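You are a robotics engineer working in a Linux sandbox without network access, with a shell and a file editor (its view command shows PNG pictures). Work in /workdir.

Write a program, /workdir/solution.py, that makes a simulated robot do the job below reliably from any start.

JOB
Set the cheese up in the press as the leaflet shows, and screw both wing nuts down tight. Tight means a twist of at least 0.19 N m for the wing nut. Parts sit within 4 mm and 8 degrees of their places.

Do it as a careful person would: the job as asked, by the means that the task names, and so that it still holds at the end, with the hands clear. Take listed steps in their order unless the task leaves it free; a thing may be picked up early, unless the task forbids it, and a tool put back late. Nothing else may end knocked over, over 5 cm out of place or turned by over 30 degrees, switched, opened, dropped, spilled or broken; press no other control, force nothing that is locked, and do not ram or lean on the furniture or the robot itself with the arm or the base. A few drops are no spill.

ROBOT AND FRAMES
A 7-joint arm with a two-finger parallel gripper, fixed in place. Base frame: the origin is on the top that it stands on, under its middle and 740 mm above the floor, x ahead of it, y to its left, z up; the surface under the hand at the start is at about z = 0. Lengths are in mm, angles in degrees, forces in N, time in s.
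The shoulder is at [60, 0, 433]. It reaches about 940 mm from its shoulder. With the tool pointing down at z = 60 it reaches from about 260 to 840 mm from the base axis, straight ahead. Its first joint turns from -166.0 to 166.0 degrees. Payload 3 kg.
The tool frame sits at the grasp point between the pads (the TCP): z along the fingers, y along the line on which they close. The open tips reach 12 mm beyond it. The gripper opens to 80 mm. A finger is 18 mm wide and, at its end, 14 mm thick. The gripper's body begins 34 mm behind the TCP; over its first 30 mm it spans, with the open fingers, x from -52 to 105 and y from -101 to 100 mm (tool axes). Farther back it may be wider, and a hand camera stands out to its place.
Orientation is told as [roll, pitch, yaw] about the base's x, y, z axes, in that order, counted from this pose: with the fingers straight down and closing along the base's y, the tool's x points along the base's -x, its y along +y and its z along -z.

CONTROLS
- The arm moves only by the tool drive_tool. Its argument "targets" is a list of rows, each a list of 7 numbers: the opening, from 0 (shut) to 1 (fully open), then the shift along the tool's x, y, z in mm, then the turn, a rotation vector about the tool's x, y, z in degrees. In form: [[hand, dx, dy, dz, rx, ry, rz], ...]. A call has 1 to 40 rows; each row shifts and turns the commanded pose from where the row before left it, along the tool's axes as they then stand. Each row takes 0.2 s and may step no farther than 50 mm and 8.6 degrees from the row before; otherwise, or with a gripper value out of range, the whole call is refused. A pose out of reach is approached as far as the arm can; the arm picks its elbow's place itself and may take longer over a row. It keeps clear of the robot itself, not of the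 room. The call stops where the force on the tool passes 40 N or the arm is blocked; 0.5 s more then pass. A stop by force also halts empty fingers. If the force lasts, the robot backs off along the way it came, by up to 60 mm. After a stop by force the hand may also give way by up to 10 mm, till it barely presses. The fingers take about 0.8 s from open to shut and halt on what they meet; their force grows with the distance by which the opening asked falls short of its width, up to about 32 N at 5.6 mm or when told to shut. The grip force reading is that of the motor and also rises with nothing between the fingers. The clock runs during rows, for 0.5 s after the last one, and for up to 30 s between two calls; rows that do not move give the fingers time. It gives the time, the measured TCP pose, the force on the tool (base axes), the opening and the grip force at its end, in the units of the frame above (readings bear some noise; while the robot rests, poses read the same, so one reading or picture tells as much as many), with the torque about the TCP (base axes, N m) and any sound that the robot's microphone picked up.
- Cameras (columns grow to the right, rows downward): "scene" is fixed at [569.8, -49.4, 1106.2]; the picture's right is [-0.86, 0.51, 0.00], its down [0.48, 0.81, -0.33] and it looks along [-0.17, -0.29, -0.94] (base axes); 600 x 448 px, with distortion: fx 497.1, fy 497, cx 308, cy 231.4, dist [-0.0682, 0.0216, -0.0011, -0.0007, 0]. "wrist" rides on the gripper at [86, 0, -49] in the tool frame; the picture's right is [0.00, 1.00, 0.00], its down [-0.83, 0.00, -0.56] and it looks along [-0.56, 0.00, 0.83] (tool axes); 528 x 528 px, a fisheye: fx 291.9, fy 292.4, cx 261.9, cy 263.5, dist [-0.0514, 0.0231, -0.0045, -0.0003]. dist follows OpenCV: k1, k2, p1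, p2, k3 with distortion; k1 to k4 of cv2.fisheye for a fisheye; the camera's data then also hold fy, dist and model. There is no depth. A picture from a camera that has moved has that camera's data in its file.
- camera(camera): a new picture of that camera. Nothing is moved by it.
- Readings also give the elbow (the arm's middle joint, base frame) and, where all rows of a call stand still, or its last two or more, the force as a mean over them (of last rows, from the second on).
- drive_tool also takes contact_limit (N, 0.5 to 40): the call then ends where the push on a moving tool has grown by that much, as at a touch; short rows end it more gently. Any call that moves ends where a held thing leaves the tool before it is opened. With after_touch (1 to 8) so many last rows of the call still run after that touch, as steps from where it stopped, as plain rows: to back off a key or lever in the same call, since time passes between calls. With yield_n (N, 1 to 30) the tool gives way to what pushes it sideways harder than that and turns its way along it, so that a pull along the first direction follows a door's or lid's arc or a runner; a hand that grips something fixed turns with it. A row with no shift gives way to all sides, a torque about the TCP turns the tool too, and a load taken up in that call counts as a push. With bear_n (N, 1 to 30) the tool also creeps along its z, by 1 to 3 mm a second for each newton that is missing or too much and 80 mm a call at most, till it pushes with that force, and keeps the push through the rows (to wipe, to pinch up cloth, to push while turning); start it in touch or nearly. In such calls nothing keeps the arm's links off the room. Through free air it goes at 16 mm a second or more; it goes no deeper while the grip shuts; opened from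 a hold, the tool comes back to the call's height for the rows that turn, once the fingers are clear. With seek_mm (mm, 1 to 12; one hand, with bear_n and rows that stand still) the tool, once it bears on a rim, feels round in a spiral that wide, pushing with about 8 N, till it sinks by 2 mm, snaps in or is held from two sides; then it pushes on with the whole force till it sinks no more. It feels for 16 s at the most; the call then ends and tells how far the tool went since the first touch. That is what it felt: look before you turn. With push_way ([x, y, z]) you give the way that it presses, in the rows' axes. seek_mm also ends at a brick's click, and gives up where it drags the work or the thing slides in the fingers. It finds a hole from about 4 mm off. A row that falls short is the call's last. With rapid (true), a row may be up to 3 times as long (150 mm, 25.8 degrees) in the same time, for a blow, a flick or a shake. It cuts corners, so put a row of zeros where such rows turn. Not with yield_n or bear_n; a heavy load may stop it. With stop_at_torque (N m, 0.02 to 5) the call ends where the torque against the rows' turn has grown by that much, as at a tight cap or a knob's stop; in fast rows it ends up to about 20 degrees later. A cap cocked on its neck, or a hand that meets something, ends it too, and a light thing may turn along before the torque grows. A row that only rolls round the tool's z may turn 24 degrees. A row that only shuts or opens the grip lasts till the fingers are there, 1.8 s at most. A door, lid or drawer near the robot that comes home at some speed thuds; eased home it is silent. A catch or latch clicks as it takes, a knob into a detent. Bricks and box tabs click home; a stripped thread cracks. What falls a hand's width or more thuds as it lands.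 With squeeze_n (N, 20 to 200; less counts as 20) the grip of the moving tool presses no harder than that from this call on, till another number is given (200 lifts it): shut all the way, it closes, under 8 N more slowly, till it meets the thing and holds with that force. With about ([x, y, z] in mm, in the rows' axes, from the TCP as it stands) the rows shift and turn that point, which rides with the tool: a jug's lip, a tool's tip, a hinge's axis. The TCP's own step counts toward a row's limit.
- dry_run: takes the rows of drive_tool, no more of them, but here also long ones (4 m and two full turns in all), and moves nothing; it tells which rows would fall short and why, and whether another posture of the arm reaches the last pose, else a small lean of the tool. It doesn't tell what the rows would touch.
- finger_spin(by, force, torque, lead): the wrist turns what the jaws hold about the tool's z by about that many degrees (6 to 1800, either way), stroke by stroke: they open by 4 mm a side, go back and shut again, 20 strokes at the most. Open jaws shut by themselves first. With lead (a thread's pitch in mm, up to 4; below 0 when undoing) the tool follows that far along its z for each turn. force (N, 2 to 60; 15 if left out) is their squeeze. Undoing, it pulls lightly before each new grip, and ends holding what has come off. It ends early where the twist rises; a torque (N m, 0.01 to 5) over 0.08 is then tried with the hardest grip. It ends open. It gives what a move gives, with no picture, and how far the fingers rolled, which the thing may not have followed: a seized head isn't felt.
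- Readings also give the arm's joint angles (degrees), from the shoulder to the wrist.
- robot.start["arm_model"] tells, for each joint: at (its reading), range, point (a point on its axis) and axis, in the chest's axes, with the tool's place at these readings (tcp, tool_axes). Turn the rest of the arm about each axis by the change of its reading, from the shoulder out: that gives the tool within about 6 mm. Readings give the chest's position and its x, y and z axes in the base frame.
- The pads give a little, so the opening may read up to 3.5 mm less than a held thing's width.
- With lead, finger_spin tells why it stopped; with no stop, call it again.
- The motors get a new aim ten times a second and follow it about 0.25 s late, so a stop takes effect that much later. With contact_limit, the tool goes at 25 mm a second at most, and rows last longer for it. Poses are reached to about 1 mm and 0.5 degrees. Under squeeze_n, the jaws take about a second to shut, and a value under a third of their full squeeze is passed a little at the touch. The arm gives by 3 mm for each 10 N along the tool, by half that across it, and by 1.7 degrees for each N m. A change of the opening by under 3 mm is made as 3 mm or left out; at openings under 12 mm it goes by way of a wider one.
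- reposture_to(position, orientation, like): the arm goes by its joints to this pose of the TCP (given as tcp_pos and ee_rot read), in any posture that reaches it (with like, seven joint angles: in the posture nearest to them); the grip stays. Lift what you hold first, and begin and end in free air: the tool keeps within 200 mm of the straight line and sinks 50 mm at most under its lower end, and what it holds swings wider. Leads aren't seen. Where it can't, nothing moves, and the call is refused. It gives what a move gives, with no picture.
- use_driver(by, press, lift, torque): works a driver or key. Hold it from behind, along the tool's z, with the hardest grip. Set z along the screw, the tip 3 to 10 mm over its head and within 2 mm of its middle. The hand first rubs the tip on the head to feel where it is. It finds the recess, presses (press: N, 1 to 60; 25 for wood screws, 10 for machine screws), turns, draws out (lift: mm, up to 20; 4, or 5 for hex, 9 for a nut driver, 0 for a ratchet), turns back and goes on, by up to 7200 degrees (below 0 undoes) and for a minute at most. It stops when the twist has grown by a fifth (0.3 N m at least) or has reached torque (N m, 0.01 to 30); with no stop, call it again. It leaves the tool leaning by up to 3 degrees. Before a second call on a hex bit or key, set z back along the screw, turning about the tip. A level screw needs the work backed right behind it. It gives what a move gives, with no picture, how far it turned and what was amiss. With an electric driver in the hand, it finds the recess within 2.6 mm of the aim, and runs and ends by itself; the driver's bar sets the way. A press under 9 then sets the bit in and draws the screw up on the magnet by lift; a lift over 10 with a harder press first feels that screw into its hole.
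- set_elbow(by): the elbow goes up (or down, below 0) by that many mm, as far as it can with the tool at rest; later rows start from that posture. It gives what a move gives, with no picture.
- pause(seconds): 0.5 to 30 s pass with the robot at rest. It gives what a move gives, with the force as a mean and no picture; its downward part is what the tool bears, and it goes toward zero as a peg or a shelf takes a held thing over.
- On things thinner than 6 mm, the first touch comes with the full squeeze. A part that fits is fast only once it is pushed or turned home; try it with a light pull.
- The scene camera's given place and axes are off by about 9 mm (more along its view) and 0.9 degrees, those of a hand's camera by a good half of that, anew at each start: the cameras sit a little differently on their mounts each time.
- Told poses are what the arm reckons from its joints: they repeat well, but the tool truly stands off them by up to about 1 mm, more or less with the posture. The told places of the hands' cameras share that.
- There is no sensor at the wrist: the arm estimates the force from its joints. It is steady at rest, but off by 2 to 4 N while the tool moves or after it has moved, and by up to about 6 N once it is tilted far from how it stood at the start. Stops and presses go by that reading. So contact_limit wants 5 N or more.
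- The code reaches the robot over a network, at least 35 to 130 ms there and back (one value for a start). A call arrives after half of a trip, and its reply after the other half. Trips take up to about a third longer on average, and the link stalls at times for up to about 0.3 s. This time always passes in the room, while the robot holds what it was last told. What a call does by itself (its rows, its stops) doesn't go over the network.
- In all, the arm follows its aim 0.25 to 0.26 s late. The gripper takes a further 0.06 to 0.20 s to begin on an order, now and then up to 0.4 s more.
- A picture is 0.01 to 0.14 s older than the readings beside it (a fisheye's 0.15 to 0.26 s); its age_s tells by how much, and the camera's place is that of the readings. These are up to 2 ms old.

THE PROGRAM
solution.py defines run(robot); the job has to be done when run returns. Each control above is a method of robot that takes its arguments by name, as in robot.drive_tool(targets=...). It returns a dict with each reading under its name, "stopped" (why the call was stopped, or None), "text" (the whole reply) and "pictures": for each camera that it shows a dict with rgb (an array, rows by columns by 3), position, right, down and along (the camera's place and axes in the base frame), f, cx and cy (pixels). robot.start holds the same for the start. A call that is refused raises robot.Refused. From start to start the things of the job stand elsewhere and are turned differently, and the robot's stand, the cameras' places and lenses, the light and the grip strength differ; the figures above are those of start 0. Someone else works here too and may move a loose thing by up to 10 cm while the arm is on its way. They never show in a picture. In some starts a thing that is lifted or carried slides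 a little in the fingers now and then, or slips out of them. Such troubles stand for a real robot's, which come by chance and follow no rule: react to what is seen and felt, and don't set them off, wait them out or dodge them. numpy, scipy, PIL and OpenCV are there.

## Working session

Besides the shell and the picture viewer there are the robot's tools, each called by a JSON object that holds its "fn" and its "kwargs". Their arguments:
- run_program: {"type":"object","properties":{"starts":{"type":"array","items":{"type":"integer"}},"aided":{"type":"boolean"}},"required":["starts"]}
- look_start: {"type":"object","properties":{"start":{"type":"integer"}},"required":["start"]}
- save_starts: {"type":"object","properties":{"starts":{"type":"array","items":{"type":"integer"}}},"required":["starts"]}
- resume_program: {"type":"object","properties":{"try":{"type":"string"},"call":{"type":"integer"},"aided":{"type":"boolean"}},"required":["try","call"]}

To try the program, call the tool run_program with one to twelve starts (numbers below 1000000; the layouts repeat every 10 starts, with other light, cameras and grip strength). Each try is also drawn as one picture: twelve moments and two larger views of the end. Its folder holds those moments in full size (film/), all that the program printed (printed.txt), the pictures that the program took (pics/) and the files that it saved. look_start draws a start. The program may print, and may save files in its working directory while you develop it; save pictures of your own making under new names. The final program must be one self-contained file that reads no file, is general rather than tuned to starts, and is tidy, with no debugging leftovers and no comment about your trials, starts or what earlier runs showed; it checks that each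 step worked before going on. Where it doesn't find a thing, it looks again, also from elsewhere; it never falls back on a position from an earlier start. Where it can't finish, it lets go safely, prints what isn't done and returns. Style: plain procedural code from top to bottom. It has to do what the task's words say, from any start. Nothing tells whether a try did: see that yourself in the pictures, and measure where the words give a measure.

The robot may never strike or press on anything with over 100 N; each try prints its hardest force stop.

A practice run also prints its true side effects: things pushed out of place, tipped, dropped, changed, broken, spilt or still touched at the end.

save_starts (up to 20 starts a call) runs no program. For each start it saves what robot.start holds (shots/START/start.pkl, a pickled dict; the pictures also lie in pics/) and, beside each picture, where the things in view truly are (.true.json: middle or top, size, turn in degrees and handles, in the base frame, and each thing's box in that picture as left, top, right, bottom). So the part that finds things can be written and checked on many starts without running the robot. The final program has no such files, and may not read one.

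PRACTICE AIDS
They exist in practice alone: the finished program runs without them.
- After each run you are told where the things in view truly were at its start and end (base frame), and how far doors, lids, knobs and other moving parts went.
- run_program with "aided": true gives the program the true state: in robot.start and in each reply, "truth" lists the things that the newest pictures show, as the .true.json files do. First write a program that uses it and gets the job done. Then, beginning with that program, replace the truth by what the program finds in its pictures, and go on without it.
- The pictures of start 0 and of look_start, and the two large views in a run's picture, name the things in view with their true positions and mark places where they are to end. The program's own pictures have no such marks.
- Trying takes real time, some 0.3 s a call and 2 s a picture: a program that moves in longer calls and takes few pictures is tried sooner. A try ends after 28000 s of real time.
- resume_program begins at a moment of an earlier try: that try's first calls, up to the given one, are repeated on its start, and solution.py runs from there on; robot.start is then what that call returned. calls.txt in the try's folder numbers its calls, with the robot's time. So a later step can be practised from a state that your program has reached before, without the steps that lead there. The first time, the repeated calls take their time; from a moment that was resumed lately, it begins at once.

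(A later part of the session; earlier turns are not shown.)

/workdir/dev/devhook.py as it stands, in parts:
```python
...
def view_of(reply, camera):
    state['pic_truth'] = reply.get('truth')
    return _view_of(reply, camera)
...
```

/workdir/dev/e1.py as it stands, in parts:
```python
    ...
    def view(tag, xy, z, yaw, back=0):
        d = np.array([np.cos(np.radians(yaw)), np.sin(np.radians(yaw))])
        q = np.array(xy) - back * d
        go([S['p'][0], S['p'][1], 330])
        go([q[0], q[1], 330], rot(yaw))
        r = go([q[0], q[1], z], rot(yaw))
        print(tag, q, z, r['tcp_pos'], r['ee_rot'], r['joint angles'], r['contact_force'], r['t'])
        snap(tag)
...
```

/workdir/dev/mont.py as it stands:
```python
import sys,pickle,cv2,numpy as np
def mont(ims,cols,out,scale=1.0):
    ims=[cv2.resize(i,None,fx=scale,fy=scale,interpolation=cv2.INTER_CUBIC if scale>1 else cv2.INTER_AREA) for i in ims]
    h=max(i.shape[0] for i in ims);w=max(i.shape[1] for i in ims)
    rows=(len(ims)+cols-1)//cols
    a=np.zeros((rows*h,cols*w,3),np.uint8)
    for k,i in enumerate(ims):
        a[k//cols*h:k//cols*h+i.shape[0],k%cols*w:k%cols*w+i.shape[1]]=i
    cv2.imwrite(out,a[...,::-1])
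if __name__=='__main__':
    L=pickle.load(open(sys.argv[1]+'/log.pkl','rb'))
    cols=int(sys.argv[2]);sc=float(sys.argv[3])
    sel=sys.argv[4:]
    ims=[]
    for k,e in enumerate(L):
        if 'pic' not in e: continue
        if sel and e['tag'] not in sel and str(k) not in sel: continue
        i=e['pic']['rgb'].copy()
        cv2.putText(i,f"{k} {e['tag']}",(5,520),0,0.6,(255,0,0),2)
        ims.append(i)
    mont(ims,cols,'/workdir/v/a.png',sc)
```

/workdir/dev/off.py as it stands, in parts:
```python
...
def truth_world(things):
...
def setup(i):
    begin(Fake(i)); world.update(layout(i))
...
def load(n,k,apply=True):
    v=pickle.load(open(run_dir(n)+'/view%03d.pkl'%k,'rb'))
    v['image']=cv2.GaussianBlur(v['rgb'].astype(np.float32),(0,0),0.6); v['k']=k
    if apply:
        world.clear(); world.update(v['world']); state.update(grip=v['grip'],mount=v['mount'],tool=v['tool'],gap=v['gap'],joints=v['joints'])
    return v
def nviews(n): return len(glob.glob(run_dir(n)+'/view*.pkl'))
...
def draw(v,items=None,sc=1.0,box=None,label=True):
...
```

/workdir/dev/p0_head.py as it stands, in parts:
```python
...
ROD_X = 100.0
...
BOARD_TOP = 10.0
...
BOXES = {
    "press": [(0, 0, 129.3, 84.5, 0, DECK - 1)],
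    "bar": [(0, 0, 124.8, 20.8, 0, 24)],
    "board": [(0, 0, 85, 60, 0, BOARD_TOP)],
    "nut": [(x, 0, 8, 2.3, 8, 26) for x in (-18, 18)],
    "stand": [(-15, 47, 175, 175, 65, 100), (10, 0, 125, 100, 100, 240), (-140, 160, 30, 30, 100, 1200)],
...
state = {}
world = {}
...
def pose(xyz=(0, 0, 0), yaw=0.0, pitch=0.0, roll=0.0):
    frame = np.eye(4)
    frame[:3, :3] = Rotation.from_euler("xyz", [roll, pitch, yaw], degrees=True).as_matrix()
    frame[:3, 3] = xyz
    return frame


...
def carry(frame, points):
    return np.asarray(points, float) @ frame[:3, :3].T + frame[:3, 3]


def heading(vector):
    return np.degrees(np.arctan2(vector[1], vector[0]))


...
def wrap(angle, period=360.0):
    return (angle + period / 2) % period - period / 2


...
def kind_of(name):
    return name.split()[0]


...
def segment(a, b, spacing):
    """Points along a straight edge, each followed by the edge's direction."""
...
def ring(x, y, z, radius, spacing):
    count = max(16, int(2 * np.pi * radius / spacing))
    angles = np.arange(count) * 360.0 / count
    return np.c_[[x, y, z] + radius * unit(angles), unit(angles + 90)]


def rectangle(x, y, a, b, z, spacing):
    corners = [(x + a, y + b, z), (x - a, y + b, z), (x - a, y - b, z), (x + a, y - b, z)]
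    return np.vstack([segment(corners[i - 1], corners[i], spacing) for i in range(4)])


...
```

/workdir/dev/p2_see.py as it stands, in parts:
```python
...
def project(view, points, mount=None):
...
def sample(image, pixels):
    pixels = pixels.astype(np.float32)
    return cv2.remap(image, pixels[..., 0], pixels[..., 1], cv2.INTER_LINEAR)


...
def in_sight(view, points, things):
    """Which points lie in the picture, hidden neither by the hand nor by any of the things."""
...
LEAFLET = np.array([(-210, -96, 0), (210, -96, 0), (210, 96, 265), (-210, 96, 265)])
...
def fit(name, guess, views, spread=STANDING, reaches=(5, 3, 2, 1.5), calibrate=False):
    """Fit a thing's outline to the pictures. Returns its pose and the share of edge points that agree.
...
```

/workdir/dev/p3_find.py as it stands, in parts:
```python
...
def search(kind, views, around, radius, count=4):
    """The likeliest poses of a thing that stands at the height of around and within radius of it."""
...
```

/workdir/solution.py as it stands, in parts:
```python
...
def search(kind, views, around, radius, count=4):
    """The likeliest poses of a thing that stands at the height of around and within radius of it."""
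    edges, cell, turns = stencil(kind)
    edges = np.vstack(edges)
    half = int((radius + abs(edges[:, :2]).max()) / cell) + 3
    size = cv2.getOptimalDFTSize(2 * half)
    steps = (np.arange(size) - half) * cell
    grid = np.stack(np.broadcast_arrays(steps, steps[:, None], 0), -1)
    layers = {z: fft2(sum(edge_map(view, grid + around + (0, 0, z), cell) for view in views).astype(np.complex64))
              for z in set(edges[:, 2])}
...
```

View /workdir/v/a.png

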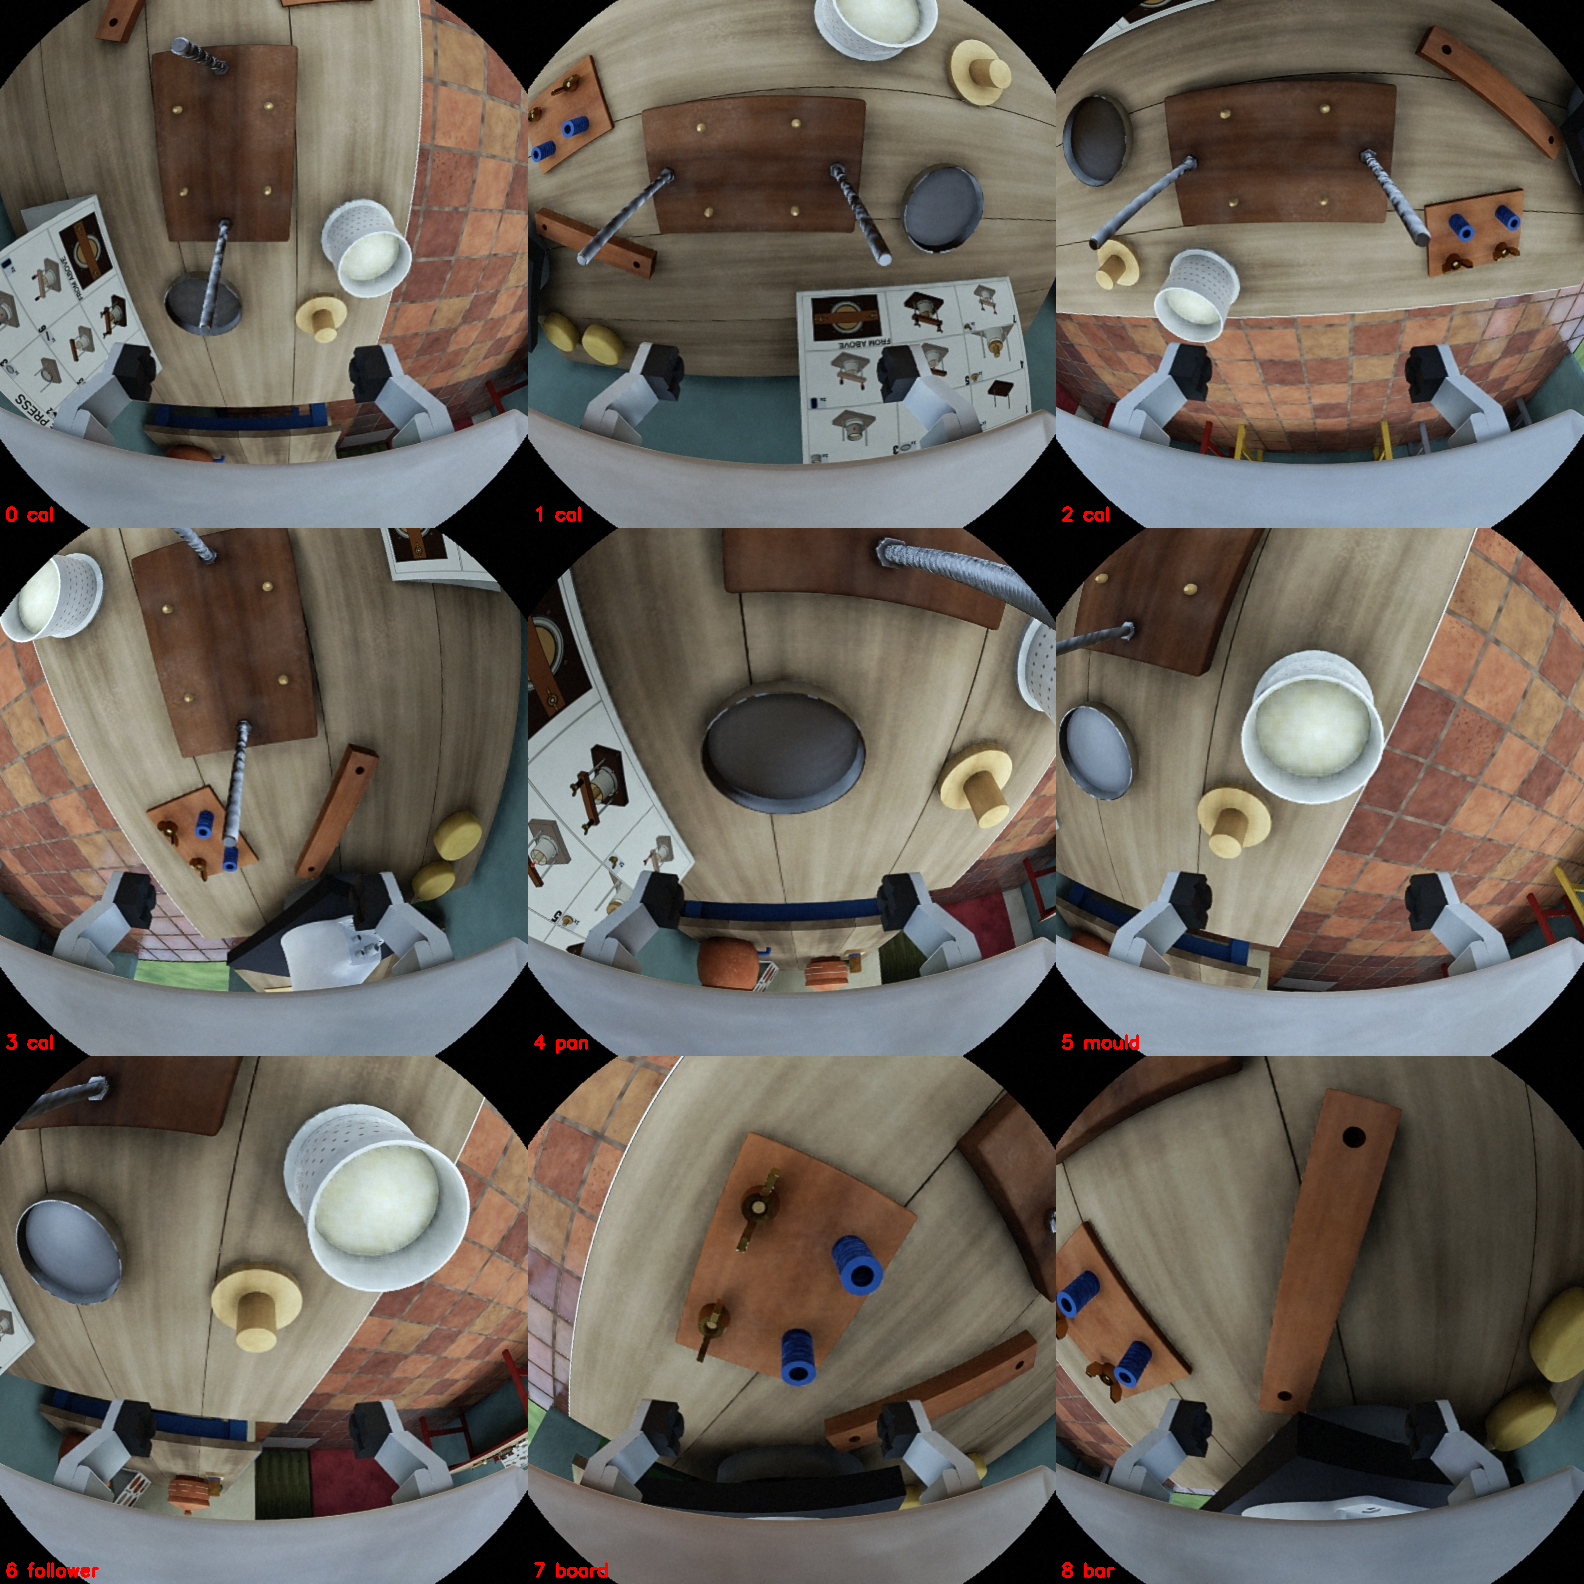

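```bash
cd /workdir/dev; cat >> off.py <<'E'
def survey(i,run=18):
    d='/workdir/runs/%03d_start%d'%(run,i)
    V=[load(d,k) for k in range(nviews(d))]
    T={}
    for v in V:
        for n,f in truth_world(v['truth'] or []).items():
            if kind_of(n) not in('nut','spring') or v['tag']=='board': T[n]=f
    return V,T
E
cat > t3.py <<'E'
from off import *
for i in range(10,20):
    V,T=survey(i); P=world['press']; world.clear(); world.update(stand=pose(),press=P)
    for kind in sys.argv[1:]:
        t=time.time(); C=search(kind,V[:4],P[:3,3],600); t=time.time()-t
        out=[]
        for f,sc in C:
            g,s=fit(kind,f,V[:4],reaches=(4,3,2,1.5))
            out.append('%.2f/%.2f e%.1f'%(sc,s,np.linalg.norm(g[:2,3]-T[kind][:2,3]) if kind in T else -1)+(' y%.1f'%wrap(heading(g[:3,0])-heading(T[kind][:3,0])) if kind=='leaflet' and kind in T else ''))
        print(i,kind,'%.1fs'%t,out)
E
python3 t3.py pan mould follower bar board leaflet | sort -k2,2 -k1,1n
```

```text
10 bar 1.5s ['1.72/0.85 e0.5', '1.07/0.43 e400.3', '0.99/0.27 e491.5', '0.98/0.53 e31.3']
11 bar 1.6s ['1.83/0.86 e0.4', '1.02/0.50 e30.1', '0.93/0.99 e333.4', '0.91/0.34 e436.8']
12 bar 1.4s ['1.55/0.95 e1.6', '1.11/0.18 e496.7', '1.07/0.29 e478.7', '1.06/0.22 e391.2']
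13 bar 1.4s ['2.05/0.95 e1.8', '1.03/0.59 e28.6', '1.01/0.93 e330.3', '0.97/0.63 e32.3']
14 bar 1.5s ['1.87/0.94 e0.5', '1.11/0.60 e31.0', '0.99/0.22 e361.3', '0.96/0.65 e358.8']
15 bar 1.4s ['1.72/0.78 e2.8', '1.07/0.48 e29.2', '0.95/0.63 e328.9', '0.91/0.21 e361.9']
16 bar 1.5s ['1.93/0.93 e1.9', '1.35/0.23 e352.1', '1.34/0.28 e378.5', '1.27/0.19 e324.3']
17 bar 1.5s ['1.90/0.79 e3.3', '1.44/0.23 e354.8', '1.42/0.18 e326.8', '1.39/0.21 e375.4']
18 bar 1.4s ['1.12/0.94 e1.5', '1.05/0.99 e392.3', '0.98/0.24 e418.8', '0.90/0.22 e439.3']
19 bar 1.5s ['1.64/0.93 e1.0', '1.10/0.54 e389.0', '1.07/0.26 e452.6', '0.98/0.29 e426.2']
10 board 0.8s ['1.57/0.79 e0.7', '1.56/0.51 e506.5', '1.56/0.49 e289.1', '1.39/0.43 e294.4']
11 board 0.8s ['1.71/0.81 e2.4', '1.62/0.39 e480.2', '1.39/0.47 e231.2', '1.30/0.29 e476.9']
12 board 0.8s ['1.46/0.64 e1.3', '1.43/0.47 e283.3', '1.37/0.59 e273.6', '1.17/0.44 e256.4']
13 board 0.8s ['1.58/0.83 e1.9', '1.43/0.62 e273.0', '1.34/0.61 e567.8', '1.31/0.36 e278.8']
14 board 0.8s ['1.47/0.67 e2.0', '1.41/0.47 e263.7', '1.29/0.46 e291.1', '1.17/0.55 e358.9']
15 board 0.8s ['1.58/0.70 e3.5', '1.52/0.46 e216.0', '1.41/0.50 e563.0', '1.36/0.46 e179.5']
16 board 0.9s ['1.67/0.72 e1.7', '1.57/0.35 e533.7', '1.53/0.51 e173.5', '1.52/0.45 e318.1']
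17 board 0.8s ['2.01/0.73 e3.0', '1.74/0.59 e171.9', '1.68/0.52 e36.2', '1.48/0.47 e531.6']
18 board 0.8s ['1.57/0.74 e1.3', '1.53/0.48 e277.5', '1.25/0.43 e278.8', '1.24/0.48 e246.3']
19 board 0.9s ['1.78/0.79 e0.8', '1.60/0.35 e432.5', '1.57/0.48 e282.3', '1.41/0.36 e244.3']
10 follower 1.7s ['1.07/0.85 e1.0', '0.97/0.25 e469.5', '0.75/0.27 e436.7', '0.74/0.20 e173.1']
11 follower 1.7s ['1.54/0.94 e0.6', '1.04/0.26 e390.3', '0.93/0.27 e425.4', '0.82/0.24 e235.9']
12 follower 1.6s ['1.09/0.97 e3.3', '0.72/0.16 e302.9', '0.66/0.14 e250.2', '0.61/0.21 e453.9']
13 follower 1.5s ['1.94/0.98 e1.5', '0.82/0.28 e178.5', '0.74/0.12 e220.2', '0.74/0.34 e437.8']
14 follower 1.6s ['1.44/0.98 e1.2', '0.80/0.16 e260.8', '0.72/0.38 e379.3', '0.67/0.25 e214.1']
15 follower 1.6s ['1.65/0.97 e2.3', '0.83/0.31 e472.0', '0.81/0.24 e224.9', '0.68/0.36 e439.0']
16 follower 1.7s ['1.63/0.95 e1.2', '1.06/0.34 e486.1', '0.88/0.33 e445.1', '0.85/0.12 e237.9']
17 follower 1.6s ['1.20/0.97 e5.4', '0.86/0.14 e312.1', '0.80/0.26 e477.8', '0.80/0.30 e509.2']
18 follower 1.5s ['1.53/0.98 e2.3', '0.82/0.27 e209.7', '0.72/0.20 e426.9', '0.71/0.12 e258.6']
19 follower 1.6s ['1.74/0.97 e1.0', '1.05/0.31 e385.1', '0.94/0.34 e324.9', '0.92/0.27 e348.3']
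10 leaflet 0.7s ['1.32/0.61 e486.5 y6.2', '1.28/0.59 e522.8 y6.0', '1.25/0.20 e288.6 y-168.9', '1.24/0.20 e462.1 y-168.7']
11 leaflet 0.7s ['1.31/0.56 e501.6 y-174.0', '1.25/0.42 e368.3 y6.1', '1.25/0.53 e445.4 y-174.1', '1.22/0.51 e534.1 y5.8']
12 leaflet 0.7s ['1.53/0.20 e359.9 y3.3', '1.42/0.21 e487.7 y-176.3', '1.38/0.24 e523.5 y-179.3', '1.37/0.15 e309.1 y4.6']
13 leaflet 0.7s ['1.39/0.30 e448.4 y176.4', '1.36/0.44 e517.0 y-179.1', '1.33/0.29 e345.9 y-2.0', '1.28/0.31 e343.8 y-0.8']
14 leaflet 0.7s ['1.37/0.19 e337.1 y0.2', '1.35/0.14 e485.9 y-178.6', '1.28/0.51 e415.3 y7.0', '1.23/0.53 e648.7 y6.9']
15 leaflet 0.7s ['1.22/0.52 e619.3 y-1.4', '1.21/0.18 e341.0 y-176.9', '1.20/0.40 e576.9 y-0.5', '1.18/0.27 e188.8 y2.0']
16 leaflet 0.7s ['1.39/0.60 e529.4 y-179.9', '1.38/0.42 e342.8 y0.1', '1.37/0.43 e372.6 y0.1', '1.36/0.64 e550.8 y-179.8']
17 leaflet 0.7s ['1.44/0.20 e401.5 y1.7', '1.39/0.20 e438.0 y-8.3', '1.36/0.23 e554.7 y175.3', '1.35/0.27 e516.8 y175.5']
18 leaflet 0.7s ['1.25/0.16 e480.9 y165.0', '1.24/0.16 e329.2 y-17.8', '1.19/0.21 e370.9 y-15.7', '1.16/0.22 e525.0 y166.8']
19 leaflet 0.7s ['1.50/0.41 e287.7 y-3.1', '1.49/0.25 e213.7 y178.8', '1.45/0.56 e454.6 y177.0', '1.37/0.28 e190.2 y179.3']
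10 mould 1.6s ['1.82/0.61 e3.7', '0.82/0.29 e22.3', '0.62/0.29 e389.0', '0.58/0.21 e389.0']
11 mould 1.6s ['1.93/0.64 e1.9', '0.80/0.27 e23.0', '0.62/0.17 e213.8', '0.61/0.21 e49.9']
12 mould 1.6s ['1.47/0.69 e3.9', '0.61/0.34 e20.7', '0.58/0.29 e47.2', '0.58/0.13 e260.1']
13 mould 1.6s ['1.92/0.77 e1.2', '0.73/0.30 e26.7', '0.60/0.21 e162.7', '0.59/0.25 e47.6']
14 mould 1.6s ['1.72/0.78 e1.4', '0.74/0.34 e24.5', '0.65/0.23 e286.2', '0.64/0.30 e46.9']
15 mould 1.6s ['2.09/0.73 e1.1', '0.88/0.30 e25.6', '0.63/0.34 e475.3', '0.59/0.33 e476.9']
16 mould 1.7s ['1.72/0.58 e2.3', '0.78/0.34 e27.6', '0.67/0.31 e465.2', '0.64/0.22 e220.7']
17 mould 1.7s ['1.69/0.72 e1.6', '0.68/0.33 e28.6', '0.65/0.20 e214.1', '0.61/0.16 e396.7']
18 mould 1.5s ['1.90/0.73 e1.7', '0.78/0.36 e25.0', '0.54/0.32 e42.5', '0.53/0.22 e453.0']
19 mould 1.6s ['1.66/0.61 e3.1', '0.67/0.30 e35.7', '0.61/0.21 e390.8', '0.60/0.29 e396.7']
10 pan 0.9s ['1.98/0.72 e2.3', '1.41/0.30 e187.7', '1.13/0.28 e25.0', '0.95/0.18 e322.5']
11 pan 0.8s ['2.04/0.76 e1.4', '1.54/0.37 e239.5', '1.08/0.32 e19.0', '1.04/0.32 e260.4']
12 pan 0.8s ['2.09/0.80 e3.4', '1.14/0.27 e231.7', '0.99/0.27 e17.0', '0.90/0.47 e268.6']
13 pan 0.8s ['1.55/0.77 e1.5', '1.44/0.28 e277.2', '1.01/0.33 e20.8', '0.99/0.30 e294.3']
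14 pan 0.8s ['1.69/0.78 e2.0', '1.36/0.36 e18.6', '1.33/0.33 e273.3', '0.98/0.41 e295.0']
15 pan 0.8s ['1.76/0.70 e1.4', '1.52/0.25 e234.1', '1.07/0.32 e257.8', '1.01/0.28 e258.1']
16 pan 0.9s ['2.13/0.73 e1.1', '1.37/0.32 e262.2', '1.35/0.34 e21.2', '1.08/0.23 e518.9']
17 pan 0.9s ['1.96/0.80 e3.0', '1.30/0.33 e246.5', '1.19/0.28 e24.1', '1.15/0.27 e483.8']
18 pan 0.8s ['1.81/0.78 e2.3', '1.52/0.35 e224.9', '0.98/0.40 e248.3', '0.94/0.40 e250.7']
19 pan 0.9s ['1.90/0.70 e1.6', '1.37/0.31 e189.1', '1.01/0.28 e240.6', '0.99/0.32 e23.1']
```

```bash
cd /workdir/dev; cat > t4.py <<'E'
from off import *
ims=[]
for i in (10,13,17):
    V,T=survey(i); world.clear(); world.update(stand=pose())
    print([o for v in V for o in v['truth'] if o['name']=='leaflet'][0])
    for k in (0,1,3,9):
        ims.append(draw(V[k],{'leaflet':T['leaflet']}))
mont(ims,4,'/workdir/v/a.png',0.8)
E
python3 t4.py
```

```text
{'name': 'leaflet', 'centre': [327.0, -760.0, 133.0], 'size': [420.0, 193.0, 265.0], 'yaw': 129.0, 'tilt': 0, 'foot_top_z': [0.0, 265.0]}
{'name': 'leaflet', 'centre': [394.0, -727.0, 133.0], 'size': [420.0, 193.0, 265.0], 'yaw': 134.0, 'tilt': 0, 'foot_top_z': [0.0, 265.0]}
{'name': 'leaflet', 'centre': [815.0, -314.0, 133.0], 'size': [420.0, 193.0, 265.0], 'yaw': -179.0, 'tilt': 0, 'foot_top_z': [0.0, 265.0]}
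```

View /workdir/v/a.png

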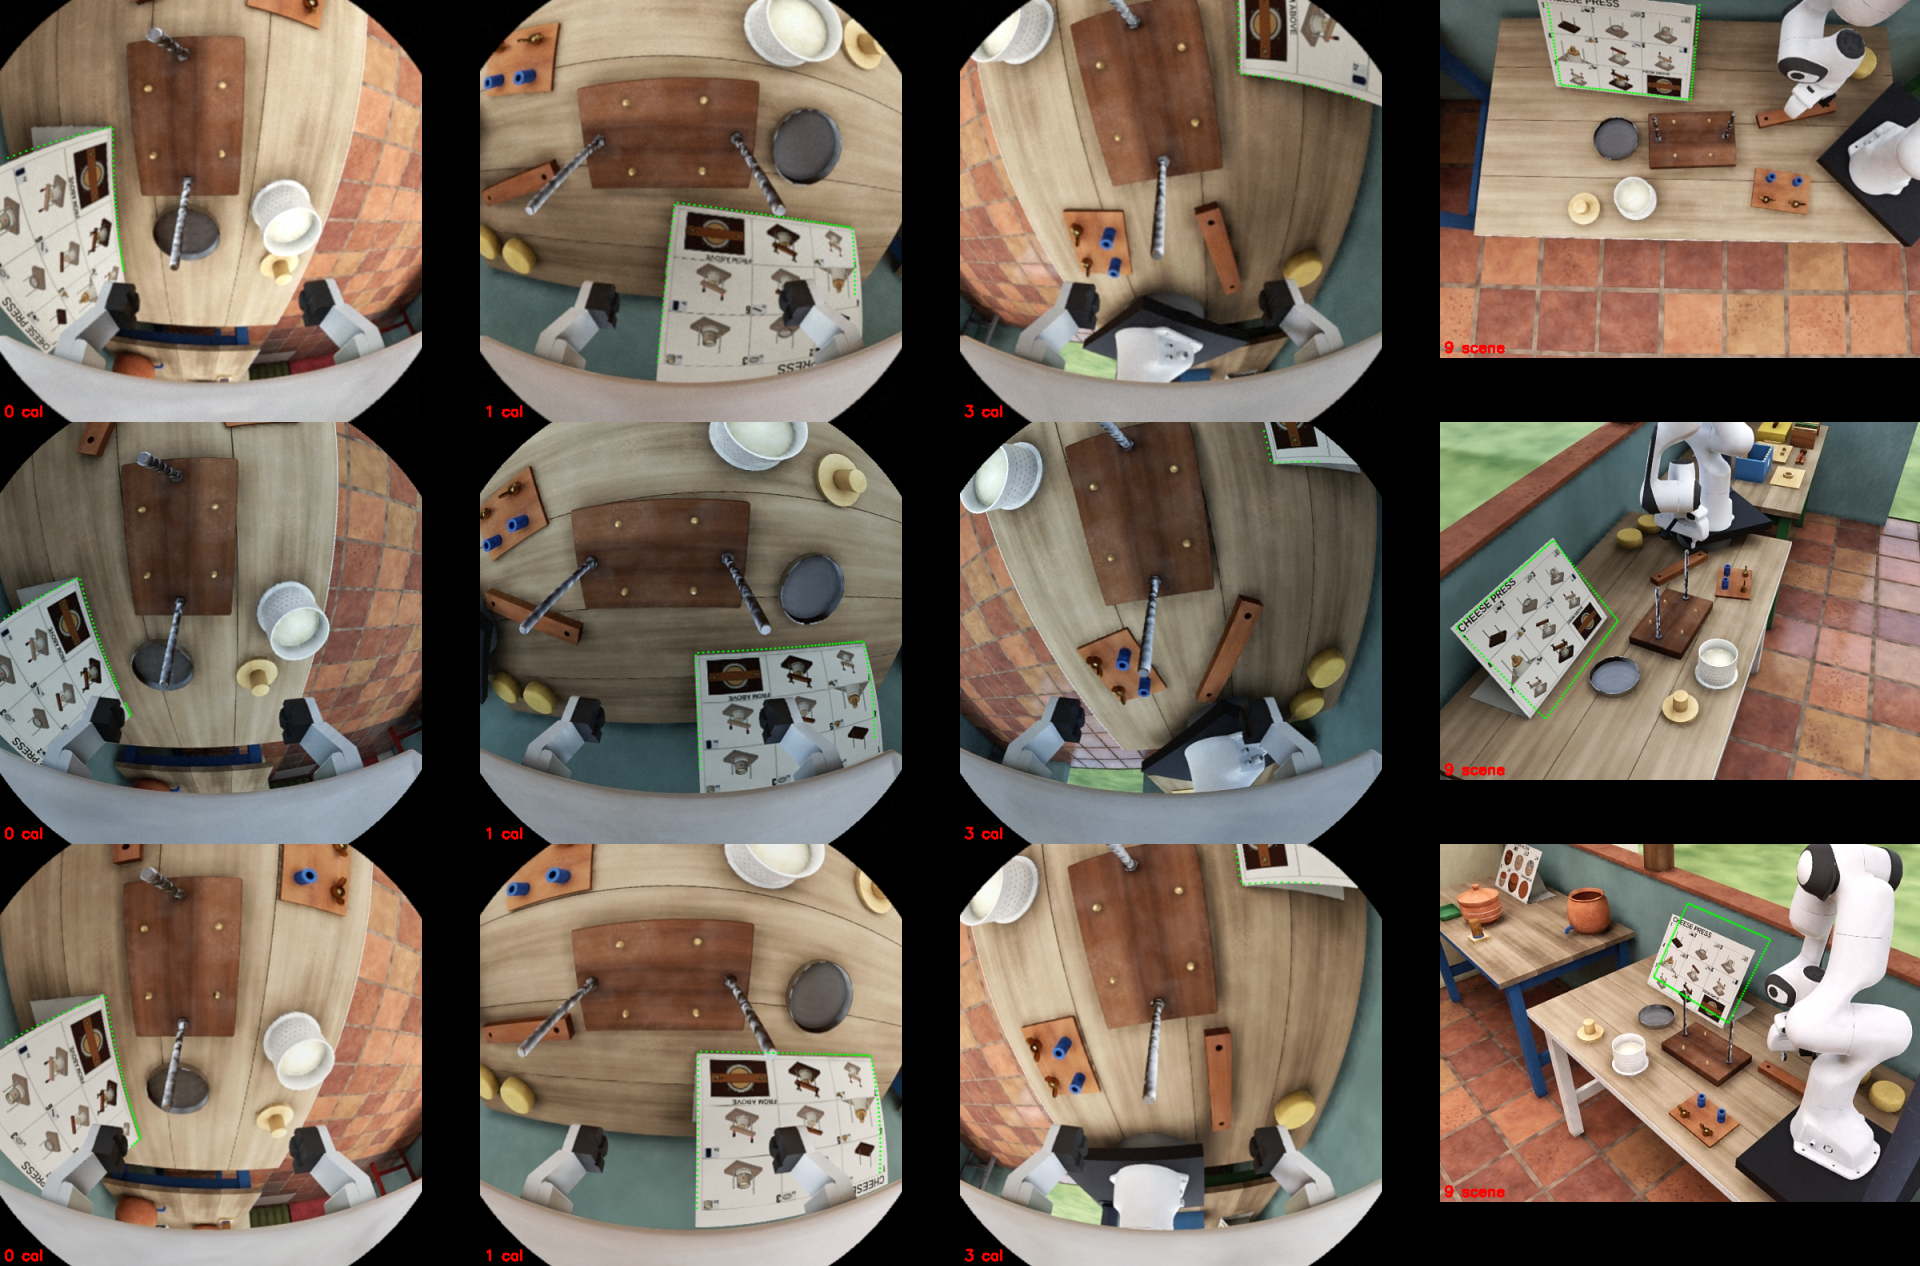

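```bash
cd /workdir/dev; cat > t5.py <<'E'
from off import *
def tone(rgb):
    l=np.log(rgb+8.0); return np.stack([l[...,0]-l[...,1], l[...,2]-l[...,1], l.mean(-1)],-1)
def disc(r,z,r0=0): return np.vstack([ring(0,0,z,q,6)[:,:3] for q in np.linspace(max(r0,2),r,4)])
def rect(a,b,z): return np.vstack([rectangle(0,0,a*s,b*s,z,8)[:,:3] for s in (.3,.6,.85)])
IN={'press':rect(129,84,31),'bar':rect(124,20,24),'board':rect(85,60,10),'pan':disc(50,4),'mould':disc(45,85),'follower':np.vstack([disc(42,16,24),disc(14,61)]),'spring':disc(11,36,8),'nut':disc(9,14,6),
 'leaflet':np.vstack([segment((-200,-96+192*s,265*s),(200,-96+192*s,265*s),10)[:,:3] for s in (.03,.2,.4,.6)])}
OUT={'press':rectangle(0,0,150,105,0,8),'bar':rectangle(0,0,140,36,0,8),'board':rectangle(0,0,100,75,0,8),'pan':ring(0,0,0,85,6),'mould':ring(0,0,0,80,6),'follower':ring(0,0,0,62,6),'spring':ring(0,0,10,20,3),'nut':ring(0,0,10,18,3),'leaflet':segment((-200,-115,0),(200,-115,0),10)}
R={}
for i in range(10,20):
    V,T=survey(i); world.clear(); world.update(T)
    for n,f in T.items():
        k=kind_of(n)
        for v in V[:9]:
            a=carry(f,IN[k]); b=carry(f,OUT[k][:,:3])
            a=a[in_sight(v,a+[0,0,1],{m:g for m,g in T.items() if m!=n})]; b=b[in_sight(v,b+[0,0,1],T)]
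            if len(a)<len(IN[k])*.6 or len(b)<10: continue
            ta=np.median(tone(sample(v['image'],project(v,a)[None])[0]),0); tb=np.median(tone(sample(v['image'],project(v,b)[None])[0]),0)
            R.setdefault(k,[]).append(np.r_[ta-tb,ta,tb])
for k,r in R.items():
    r=np.array(r); print(k,len(r)); 
    for p in (2,50,98): print('   ',np.percentile(r,p,axis=0))
E
python3 t5.py
```

```text
press 40
    [ 0.23 -0.1  -0.61  0.3  -0.36  4.05  0.06 -0.26  4.57]
    [ 0.24 -0.08 -0.51  0.41 -0.3   4.25  0.15 -0.23  4.78]
    [ 0.26 -0.07 -0.45  0.43 -0.24  4.54  0.19 -0.16  5.03]
pan 60
    [-0.21  0.07 -0.8  -0.11 -0.19  3.96  0.07 -0.27  4.56]
    [-0.09  0.17 -0.46  0.05 -0.04  4.43  0.14 -0.22  4.82]
    [ 0.03  0.28  0.36  0.16  0.12  5.19  0.19 -0.16  5.13]
mould 43
    [-0.17  0.12  0.36 -0.06 -0.11  5.24  0.06 -0.27  4.35]
    [-0.13  0.15  0.51  0.01 -0.07  5.37  0.14 -0.22  4.86]
    [-0.11  0.18  0.88  0.04 -0.02  5.54  0.19 -0.15  5.14]
follower 51
    [-0.07 -0.1   0.12  0.03 -0.35  5.15  0.05 -0.26  4.85]
    [-0.01 -0.08  0.23  0.09 -0.27  5.32  0.11 -0.18  5.1 ]
    [ 0.   -0.04  0.33  0.14 -0.21  5.48  0.17 -0.14  5.33]
bar 45
    [ 0.27 -0.21 -0.21  0.39 -0.47  4.21  0.07 -0.28  4.29]
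    [ 0.3  -0.17 -0.04  0.48 -0.4   4.47  0.18 -0.24  4.55]
    [ 0.33 -0.13  0.06  0.51 -0.35  4.73  0.21 -0.16  4.8 ]
leaflet 27
    [-0.17  0.17  0.35 -0.06 -0.09  5.01  0.09 -0.28  4.52]
    [-0.15  0.19  0.46  0.03 -0.06  5.23  0.16 -0.25  4.78]
    [-0.11  0.2   0.58  0.04  0.    5.4   0.2  -0.17  4.99]
board 31
    [ 0.25 -0.21 -0.46  0.35 -0.45  4.37  0.04 -0.25  4.77]
    [ 0.3  -0.2  -0.31  0.42 -0.38  4.76  0.12 -0.18  5.05]
    [ 0.33 -0.17 -0.24  0.49 -0.32  5.03  0.17 -0.14  5.32]
spring 88
    [-1.06  0.7  -0.27 -0.61  0.37  4.26  0.33 -0.46  4.25]
    [-0.82  0.84  0.02 -0.41  0.49  4.66  0.41 -0.36  4.66]
    [-0.62  1.02  0.14 -0.25  0.65  4.97  0.49 -0.27  4.97]
nut 76
    [-0.18 -0.47 -1.08  0.16 -0.86  3.27  0.23 -0.6   4.  ]
    [-0.   -0.3  -0.64  0.47 -0.72  3.8   0.47 -0.41  4.46]
    [ 0.3   0.25  0.11  0.67  0.    4.44  0.59 -0.24  4.85]
```

```bash
cd /workdir/dev; cat > p3_find.py <<'E'
# ---------------------------------------------------------------- finding

# A thing's tint, as the logarithms of red over green and of blue over green.
TINTS = {"press": (0.38, -0.3), "pan": (0.04, -0.04), "mould": (0, -0.07), "follower": (0.09, -0.27),
         "bar": (0.46, -0.4), "board": (0.42, -0.38), "leaflet": (0, -0.05), "spring": (-0.42, 0.5),
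         "nut": (0.42, -0.65)}
# The share of its outline that has to agree with the picture for a thing to count as seen.
SURE = {"press": 0.5, "pan": 0.5, "mould": 0.45, "follower": 0.55, "bar": 0.55, "board": 0.5,
        "leaflet": 0.3, "spring": 0.5, "nut": 0.5}


def tint_of(colours):
    logs = np.log(colours + 8)
    return logs[..., ::2] - logs[..., 1:2]


def stencil(kind):
    """The level edges by which a thing is searched for, the search's cell size and its step of turn."""
    if kind == "press":
        return [rectangle(0, 0, 129.3, 84.5, 31, 3), rectangle(0, 0, 129.3, 84.5, 0, 6)], 4, 3
    if kind == "bar":
        return [rectangle(0, 0, 124.8, 20.8, 24, 4)] + [ring(x, 0, 24, 6, 1) for x in (-ROD_X, ROD_X)], 2.5, 2
    if kind == "board":
        return [rectangle(0, 0, 85, 60, BOARD_TOP - 2, 3)], 3, 3
    if kind == "leaflet":
        return [segment(*LEAFLET[:2], 8)] + [segment((x, -77, 28), (x, -57, 28), 1.5) for x in (-210, 210)], 4, 2
    if kind == "nut":
        wings = [rectangle(x, 0, 7, 2.3, 22, 1.5) for x in (-19, 19)]
        return [ring(0, 0, 14, 9.5, 2), ring(0, 0, 0, 12, 3)] + wings, 1, 8
    rings = {"pan": [(20, 67.5)], "mould": [(85, 52), (0, 59.5)], "follower": [(16, 46.6), (61, 18.7)],
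             "spring": [(36, 12), (36, 6.4)]}[kind]
    return [ring(0, 0, z, radius, radius / 16) for z, radius in rings], min(2.5, rings[0][1] / 10), 360


def edge_map(kind, view, points):
    """Edges next to a thing's tint on a level grid, as complex numbers of twice the normal's angle."""
    seen = cv2.erode(in_sight(view, points, {}).astype(np.uint8), np.ones((5, 5)))
    image = cv2.GaussianBlur(sample(view["image"], project(view, points)), (0, 0), 0.8)
    alike = np.exp(-((tint_of(image) - TINTS[kind]) ** 2).sum(2) / 0.2 ** 2)
    slope = cv2.Sobel(image, -1, 1, 0) + 1j * cv2.Sobel(image, -1, 0, 1)
    edges = (slope ** 2).sum(2) / ((abs(slope) ** 2).sum(2) + 80.0 ** 2)
    return seen * cv2.dilate(cv2.blur(alike, (3, 3)), np.ones((7, 7))) * edges


def search(kind, views, around, radius, count):
    """The likeliest poses of a thing that stands at the height of around and within radius of it."""
    edges, cell, step = stencil(kind)
    edges = np.vstack(edges)
    half = int((radius + np.linalg.norm(edges[:, :2], axis=1).max()) / cell) + 3
    size = cv2.getOptimalDFTSize(2 * half)
    steps = (np.arange(size) - half) * cell
    grid = np.stack(np.broadcast_arrays(steps, steps[:, None], 0), -1)
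    layers = {z: fft2(sum(edge_map(kind, view, grid + around + (0, 0, z)) for view in views).astype(np.complex64))
              for z in set(edges[:, 2])}
    best, best_turn = np.zeros((size, size)), np.zeros((size, size))
    for turn in range(0, 360 if kind == "leaflet" else 180, step):
        spots = np.round(carry(pose(yaw=turn), edges[:, :3]) / cell).astype(int)
        normals = -((edges[:, 3] + 1j * edges[:, 4]) * np.exp(1j * np.radians(turn))) ** 2
        total = 0
        for z, layer in layers.items():
            marks, mine = np.zeros((size, size), np.complex64), edges[:, 2] == z
            np.add.at(marks, (spots[mine, 1], spots[mine, 0]), normals[mine])
            total = total + layer * fft2(marks).conj()
        score = ifft2(total).real / len(edges)
        best_turn[score > best] = turn
        best = np.maximum(best, score)
    best[np.linalg.norm(grid, axis=2) > radius] = 0
    poses = []
    for _ in range(count):
        spot = np.unravel_index(best.argmax(), best.shape)
        poses.append((pose(grid[spot] + around, best_turn[spot]), best[spot]))
        best[np.linalg.norm(grid - grid[spot], axis=2) < 10 * cell] = 0
    return poses


def stands_out(kind, frame, view):
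    """False if a wooden block at this pose would be no redder than what lies round it."""
    if kind not in ("press", "bar", "board"):
        return True
    _, _, a, b, _, top = BOXES[kind][0]
    reds = []
    for edge in (rectangle(0, 0, a - 12, b - 10, top, 8), rectangle(0, 0, a + 25, b + 25, 0, 8)):
        points = carry(frame, edge[:, :3])
        reds.append(tint_of(sample(view["image"], project(view, points)[None])[0])[in_sight(view, points, {}), 0])
    return min(map(len, reds)) > 10 and np.median(reds[0]) - np.median(reds[1]) > 0.12


def find(name, views, around, radius):
    """Search the pictures for a standing thing. Returns its pose, or None."""
    kind, found = kind_of(name), []
    for guess, score in search(kind, views, np.asarray(around, float), radius, 4):
        frame, share = fit(name, guess, views, reaches=(4, 3, 2, 1.5))
        if share > SURE[kind] and any(stands_out(kind, frame, view) for view in views):
            found.append((score * share, frame))
    return max(found, key=lambda entry: entry[0])[1] if found else None
E
cat > t3.py <<'E'
from off import *
for i in range(10,20):
    V,T=survey(i); P=world['press']; world.clear(); world.update(stand=pose(),press=P)
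    for kind in sys.argv[1:]:
        t=time.time(); C=search(kind,V[:4],P[:3,3],600,3); t=time.time()-t
        out=[]
        for f,sc in C:
            g,s=fit(kind,f,V[:4],reaches=(4,3,2,1.5))
            out.append('%.2f/%.2f%s e%.1f'%(sc,s,'+' if any(stands_out(kind,g,v) for v in V[:4]) else '-',np.linalg.norm(g[:2,3]-T[kind][:2,3]) if kind in T else -1)+(' y%.1f'%wrap(heading(g[:3,0])-heading(T[kind][:3,0])) if kind=='leaflet' and kind in T else ''))
        print(i,kind,'%.1fs'%t,*out,sep='  ')
E
python3 t3.py bar board leaflet pan| sort -k2,2 -k1,1n
cat > t2.py <<'E'
from off import *
for i in range(20):
    setup(i); T=dict(world); world.clear(); world['stand']=pose()
    out=[]
    for cam in ('scene','wrist'):
        v=view_of(state['robot'].start,cam); t=time.time()
        C=search('press',[v],np.array([450.,-100,0]),600,2); t=time.time()-t
        for f,sc in C:
            g,s=fit('press',f,[v],reaches=(5,3,2))
            out.append('%.2f/%.2f%s e%.0f'%(sc,s,'+' if stands_out('press',g,v) else '-',np.linalg.norm(g[:2,3]-T['press'][:2,3])))
        out.append('|')
    print(i,*out,sep='  ')
E
python3 t2.py
```

```text
10  bar  1.6s  1.66/0.85+ e0.5  0.94/0.53+ e31.3  0.86/0.43+ e400.3
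11  bar  1.4s  1.77/0.86+ e0.4  0.95/0.50+ e29.9  0.84/0.99+ e333.4
12  bar  1.3s  1.48/0.95+ e1.6  0.93/0.99+ e374.1  0.80/0.21- e399.8
13  bar  1.4s  1.79/0.95+ e1.8  0.90/0.59+ e28.6  0.86/0.63+ e32.3
14  bar  1.4s  1.74/0.94+ e0.5  0.95/0.60+ e31.0  0.85/0.98+ e340.3
15  bar  1.4s  1.66/0.78+ e2.8  1.00/0.48+ e29.2  0.88/0.63+ e328.9
16  bar  1.3s  1.85/0.93+ e1.9  1.02/0.63+ e30.6  0.91/0.58+ e31.6
17  bar  1.3s  1.81/0.79+ e3.3  1.02/0.45+ e27.7  0.94/0.59+ e35.0
18  bar  1.3s  1.05/0.94+ e1.5  0.65/0.99+ e392.3  0.65/0.59+ e29.4
19  bar  1.3s  1.57/0.93+ e1.0  0.84/0.58+ e30.3  0.75/0.98+ e361.3
10  board  0.8s  1.45/0.79+ e0.7  1.18/0.43+ e294.4  1.05/0.48+ e35.9
11  board  0.8s  1.52/0.81+ e2.4  1.17/0.39+ e292.5  1.13/0.54+ e36.9
12  board  0.7s  1.28/0.59+ e273.6  1.27/0.64+ e1.3  0.98/0.47+ e343.0
13  board  0.8s  1.25/0.83+ e1.9  0.80/0.64+ e341.9  0.76/0.52+ e35.6
14  board  0.8s  1.32/0.67+ e2.0  1.12/0.55+ e289.6  1.05/0.55+ e358.9
15  board  0.8s  1.43/0.70+ e3.5  1.13/0.52+ e37.2  1.04/0.37+ e277.3
16  board  0.7s  1.39/0.72+ e1.7  1.19/0.49+ e312.9  1.13/0.65+ e331.0
17  board  0.8s  1.73/0.73+ e3.0  1.39/0.52+ e36.2  1.12/0.33+ e280.0
18  board  0.7s  1.29/0.74+ e1.3  0.86/0.60+ e275.2  0.82/0.53+ e35.8
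19  board  0.8s  1.64/0.79+ e0.8  1.06/0.41+ e38.9  1.05/0.35+ e241.9
10  leaflet  1.6s  2.12/0.63+ e2.9 y-0.1  1.84/0.51+ e149.1 y91.0  1.55/0.41+ e45.3 y-0.2
11  leaflet  1.5s  2.04/0.62+ e3.0 y-0.3  1.58/0.26+ e158.3 y89.1  1.40/0.29+ e189.6 y179.4
12  leaflet  1.5s  1.21/0.44+ e10.5 y-0.2  1.07/0.38+ e204.5 y179.9  0.96/0.37+ e193.5 y179.9
13  leaflet  1.6s  1.56/0.58+ e538.0 y-179.1  1.56/0.26+ e348.4 y-0.9  1.46/0.72+ e6.3 y-0.1
14  leaflet  1.5s  1.45/0.49+ e6.7 y-0.2  1.24/0.57+ e29.9 y-0.3  1.22/0.47+ e190.3 y179.7
15  leaflet  1.5s  1.68/0.78+ e5.8 y-0.0  1.34/0.38+ e161.3 y87.7  1.27/0.49+ e43.0 y0.0
16  leaflet  1.5s  1.95/0.63+ e4.3 y-0.2  1.52/0.46+ e34.4 y-0.2  1.42/0.33+ e180.0 y82.4
17  leaflet  1.5s  1.92/0.59+ e6.2 y-0.6  1.54/0.44+ e148.9 y92.4  1.44/0.57+ e620.9 y179.1
18  leaflet  1.5s  1.52/0.68+ e5.7 y-0.5  1.46/0.70+ e542.8 y172.9  1.37/0.47+ e385.5 y-7.0
19  leaflet  1.5s  2.37/0.53+ e2.7 y-0.6  1.71/0.56+ e455.0 y177.0  1.70/0.41+ e49.8 y-0.6
10  pan  0.8s  1.62/0.72+ e2.3  1.32/0.32+ e188.7  0.93/0.22+ e243.4
11  pan  0.8s  1.60/0.76+ e1.4  1.40/0.30+ e253.0  1.03/0.32+ e260.4
12  pan  0.8s  1.47/0.80+ e3.4  1.08/0.33+ e236.5  0.89/0.47+ e268.6
13  pan  0.8s  1.38/0.77+ e1.5  1.22/0.28+ e277.2  0.85/0.30+ e294.3
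14  pan  0.8s  1.39/0.78+ e2.0  1.23/0.38+ e274.5  0.97/0.41+ e295.0
15  pan  0.8s  1.40/0.71+ e1.4  1.39/0.28+ e237.4  1.05/0.32+ e257.8
16  pan  0.8s  1.79/0.73+ e1.1  1.29/0.32+ e262.2  0.92/0.39+ e290.1
17  pan  0.8s  1.48/0.78+ e3.0  1.21/0.33+ e246.5  0.88/0.27+ e22.0
18  pan  0.8s  1.48/0.78+ e2.3  1.38/0.35+ e224.9  0.93/0.40+ e248.3
19  pan  0.8s  1.54/0.70+ e1.6  1.21/0.31+ e189.1  0.96/0.28+ e240.6
0  0.42/0.54+ e9  0.30/0.33+ e292  |  0.40/0.63+ e4  0.24/0.43- e358  |
1  0.49/0.69+ e11  0.31/0.42- e197  |  0.55/0.48+ e15  0.29/0.23+ e54  |
2  0.55/0.79+ e28  0.36/0.42- e419  |  0.55/0.76+ e5  0.35/0.30+ e41  |
3  0.44/0.58+ e25  0.37/0.28- e215  |  0.52/0.82+ e3  0.32/0.27- e186  |
4  0.50/0.76+ e16  0.41/0.42- e494  |  0.55/0.60+ e3  0.32/0.18- e279  |
5  0.50/0.82+ e9  0.36/0.29- e493  |  0.54/0.78+ e3  0.31/0.42+ e54  |
6  0.35/0.41- e355  0.34/0.49+ e16  |  0.55/0.60+ e12  0.34/0.22+ e46  |
7  0.55/0.86+ e10  0.31/0.30- e451  |  0.53/0.60+ e4  0.29/0.27+ e480  |
8  0.50/0.50+ e33  0.25/0.25- e533  |  0.54/0.64+ e5  0.31/0.24+ e48  |
9  0.52/0.68+ e16  0.31/0.34+ e217  |  0.47/0.45+ e15  0.30/0.36- e270  |
10  0.56/0.72+ e11  0.41/0.41- e572  |  0.52/0.67+ e7  0.28/0.27+ e59  |
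11  0.43/0.62+ e20  0.41/0.33- e430  |  0.30/0.25- e199  0.29/0.94+ e5  |
12  0.56/0.52+ e29  0.41/0.40- e484  |  0.47/0.73+ e1  0.27/0.36+ e36  |
13  0.49/0.57+ e26  0.41/0.42- e552  |  0.42/0.47+ e5  0.24/0.28+ e50  |
14  0.46/0.82+ e13  0.32/0.46+ e35  |  0.45/0.72+ e9  0.30/0.37+ e35  |
15  0.51/0.58+ e17  0.36/0.30- e440  |  0.41/0.76+ e7  0.28/0.33+ e34  |
16  0.57/0.72+ e9  0.36/0.47+ e37  |  0.55/0.55+ e8  0.31/0.37+ e38  |
17  0.50/0.53+ e36  0.28/0.42- e269  |  0.53/0.66+ e5  0.31/0.22- e220  |
18  0.53/0.63+ e25  0.35/0.31+ e46  |  0.33/0.72+ e10  0.26/0.33- e456  |
19  0.53/0.68+ e10  0.27/0.31- e470  |  0.48/0.58+ e4  0.32/0.26+ e42  |
```

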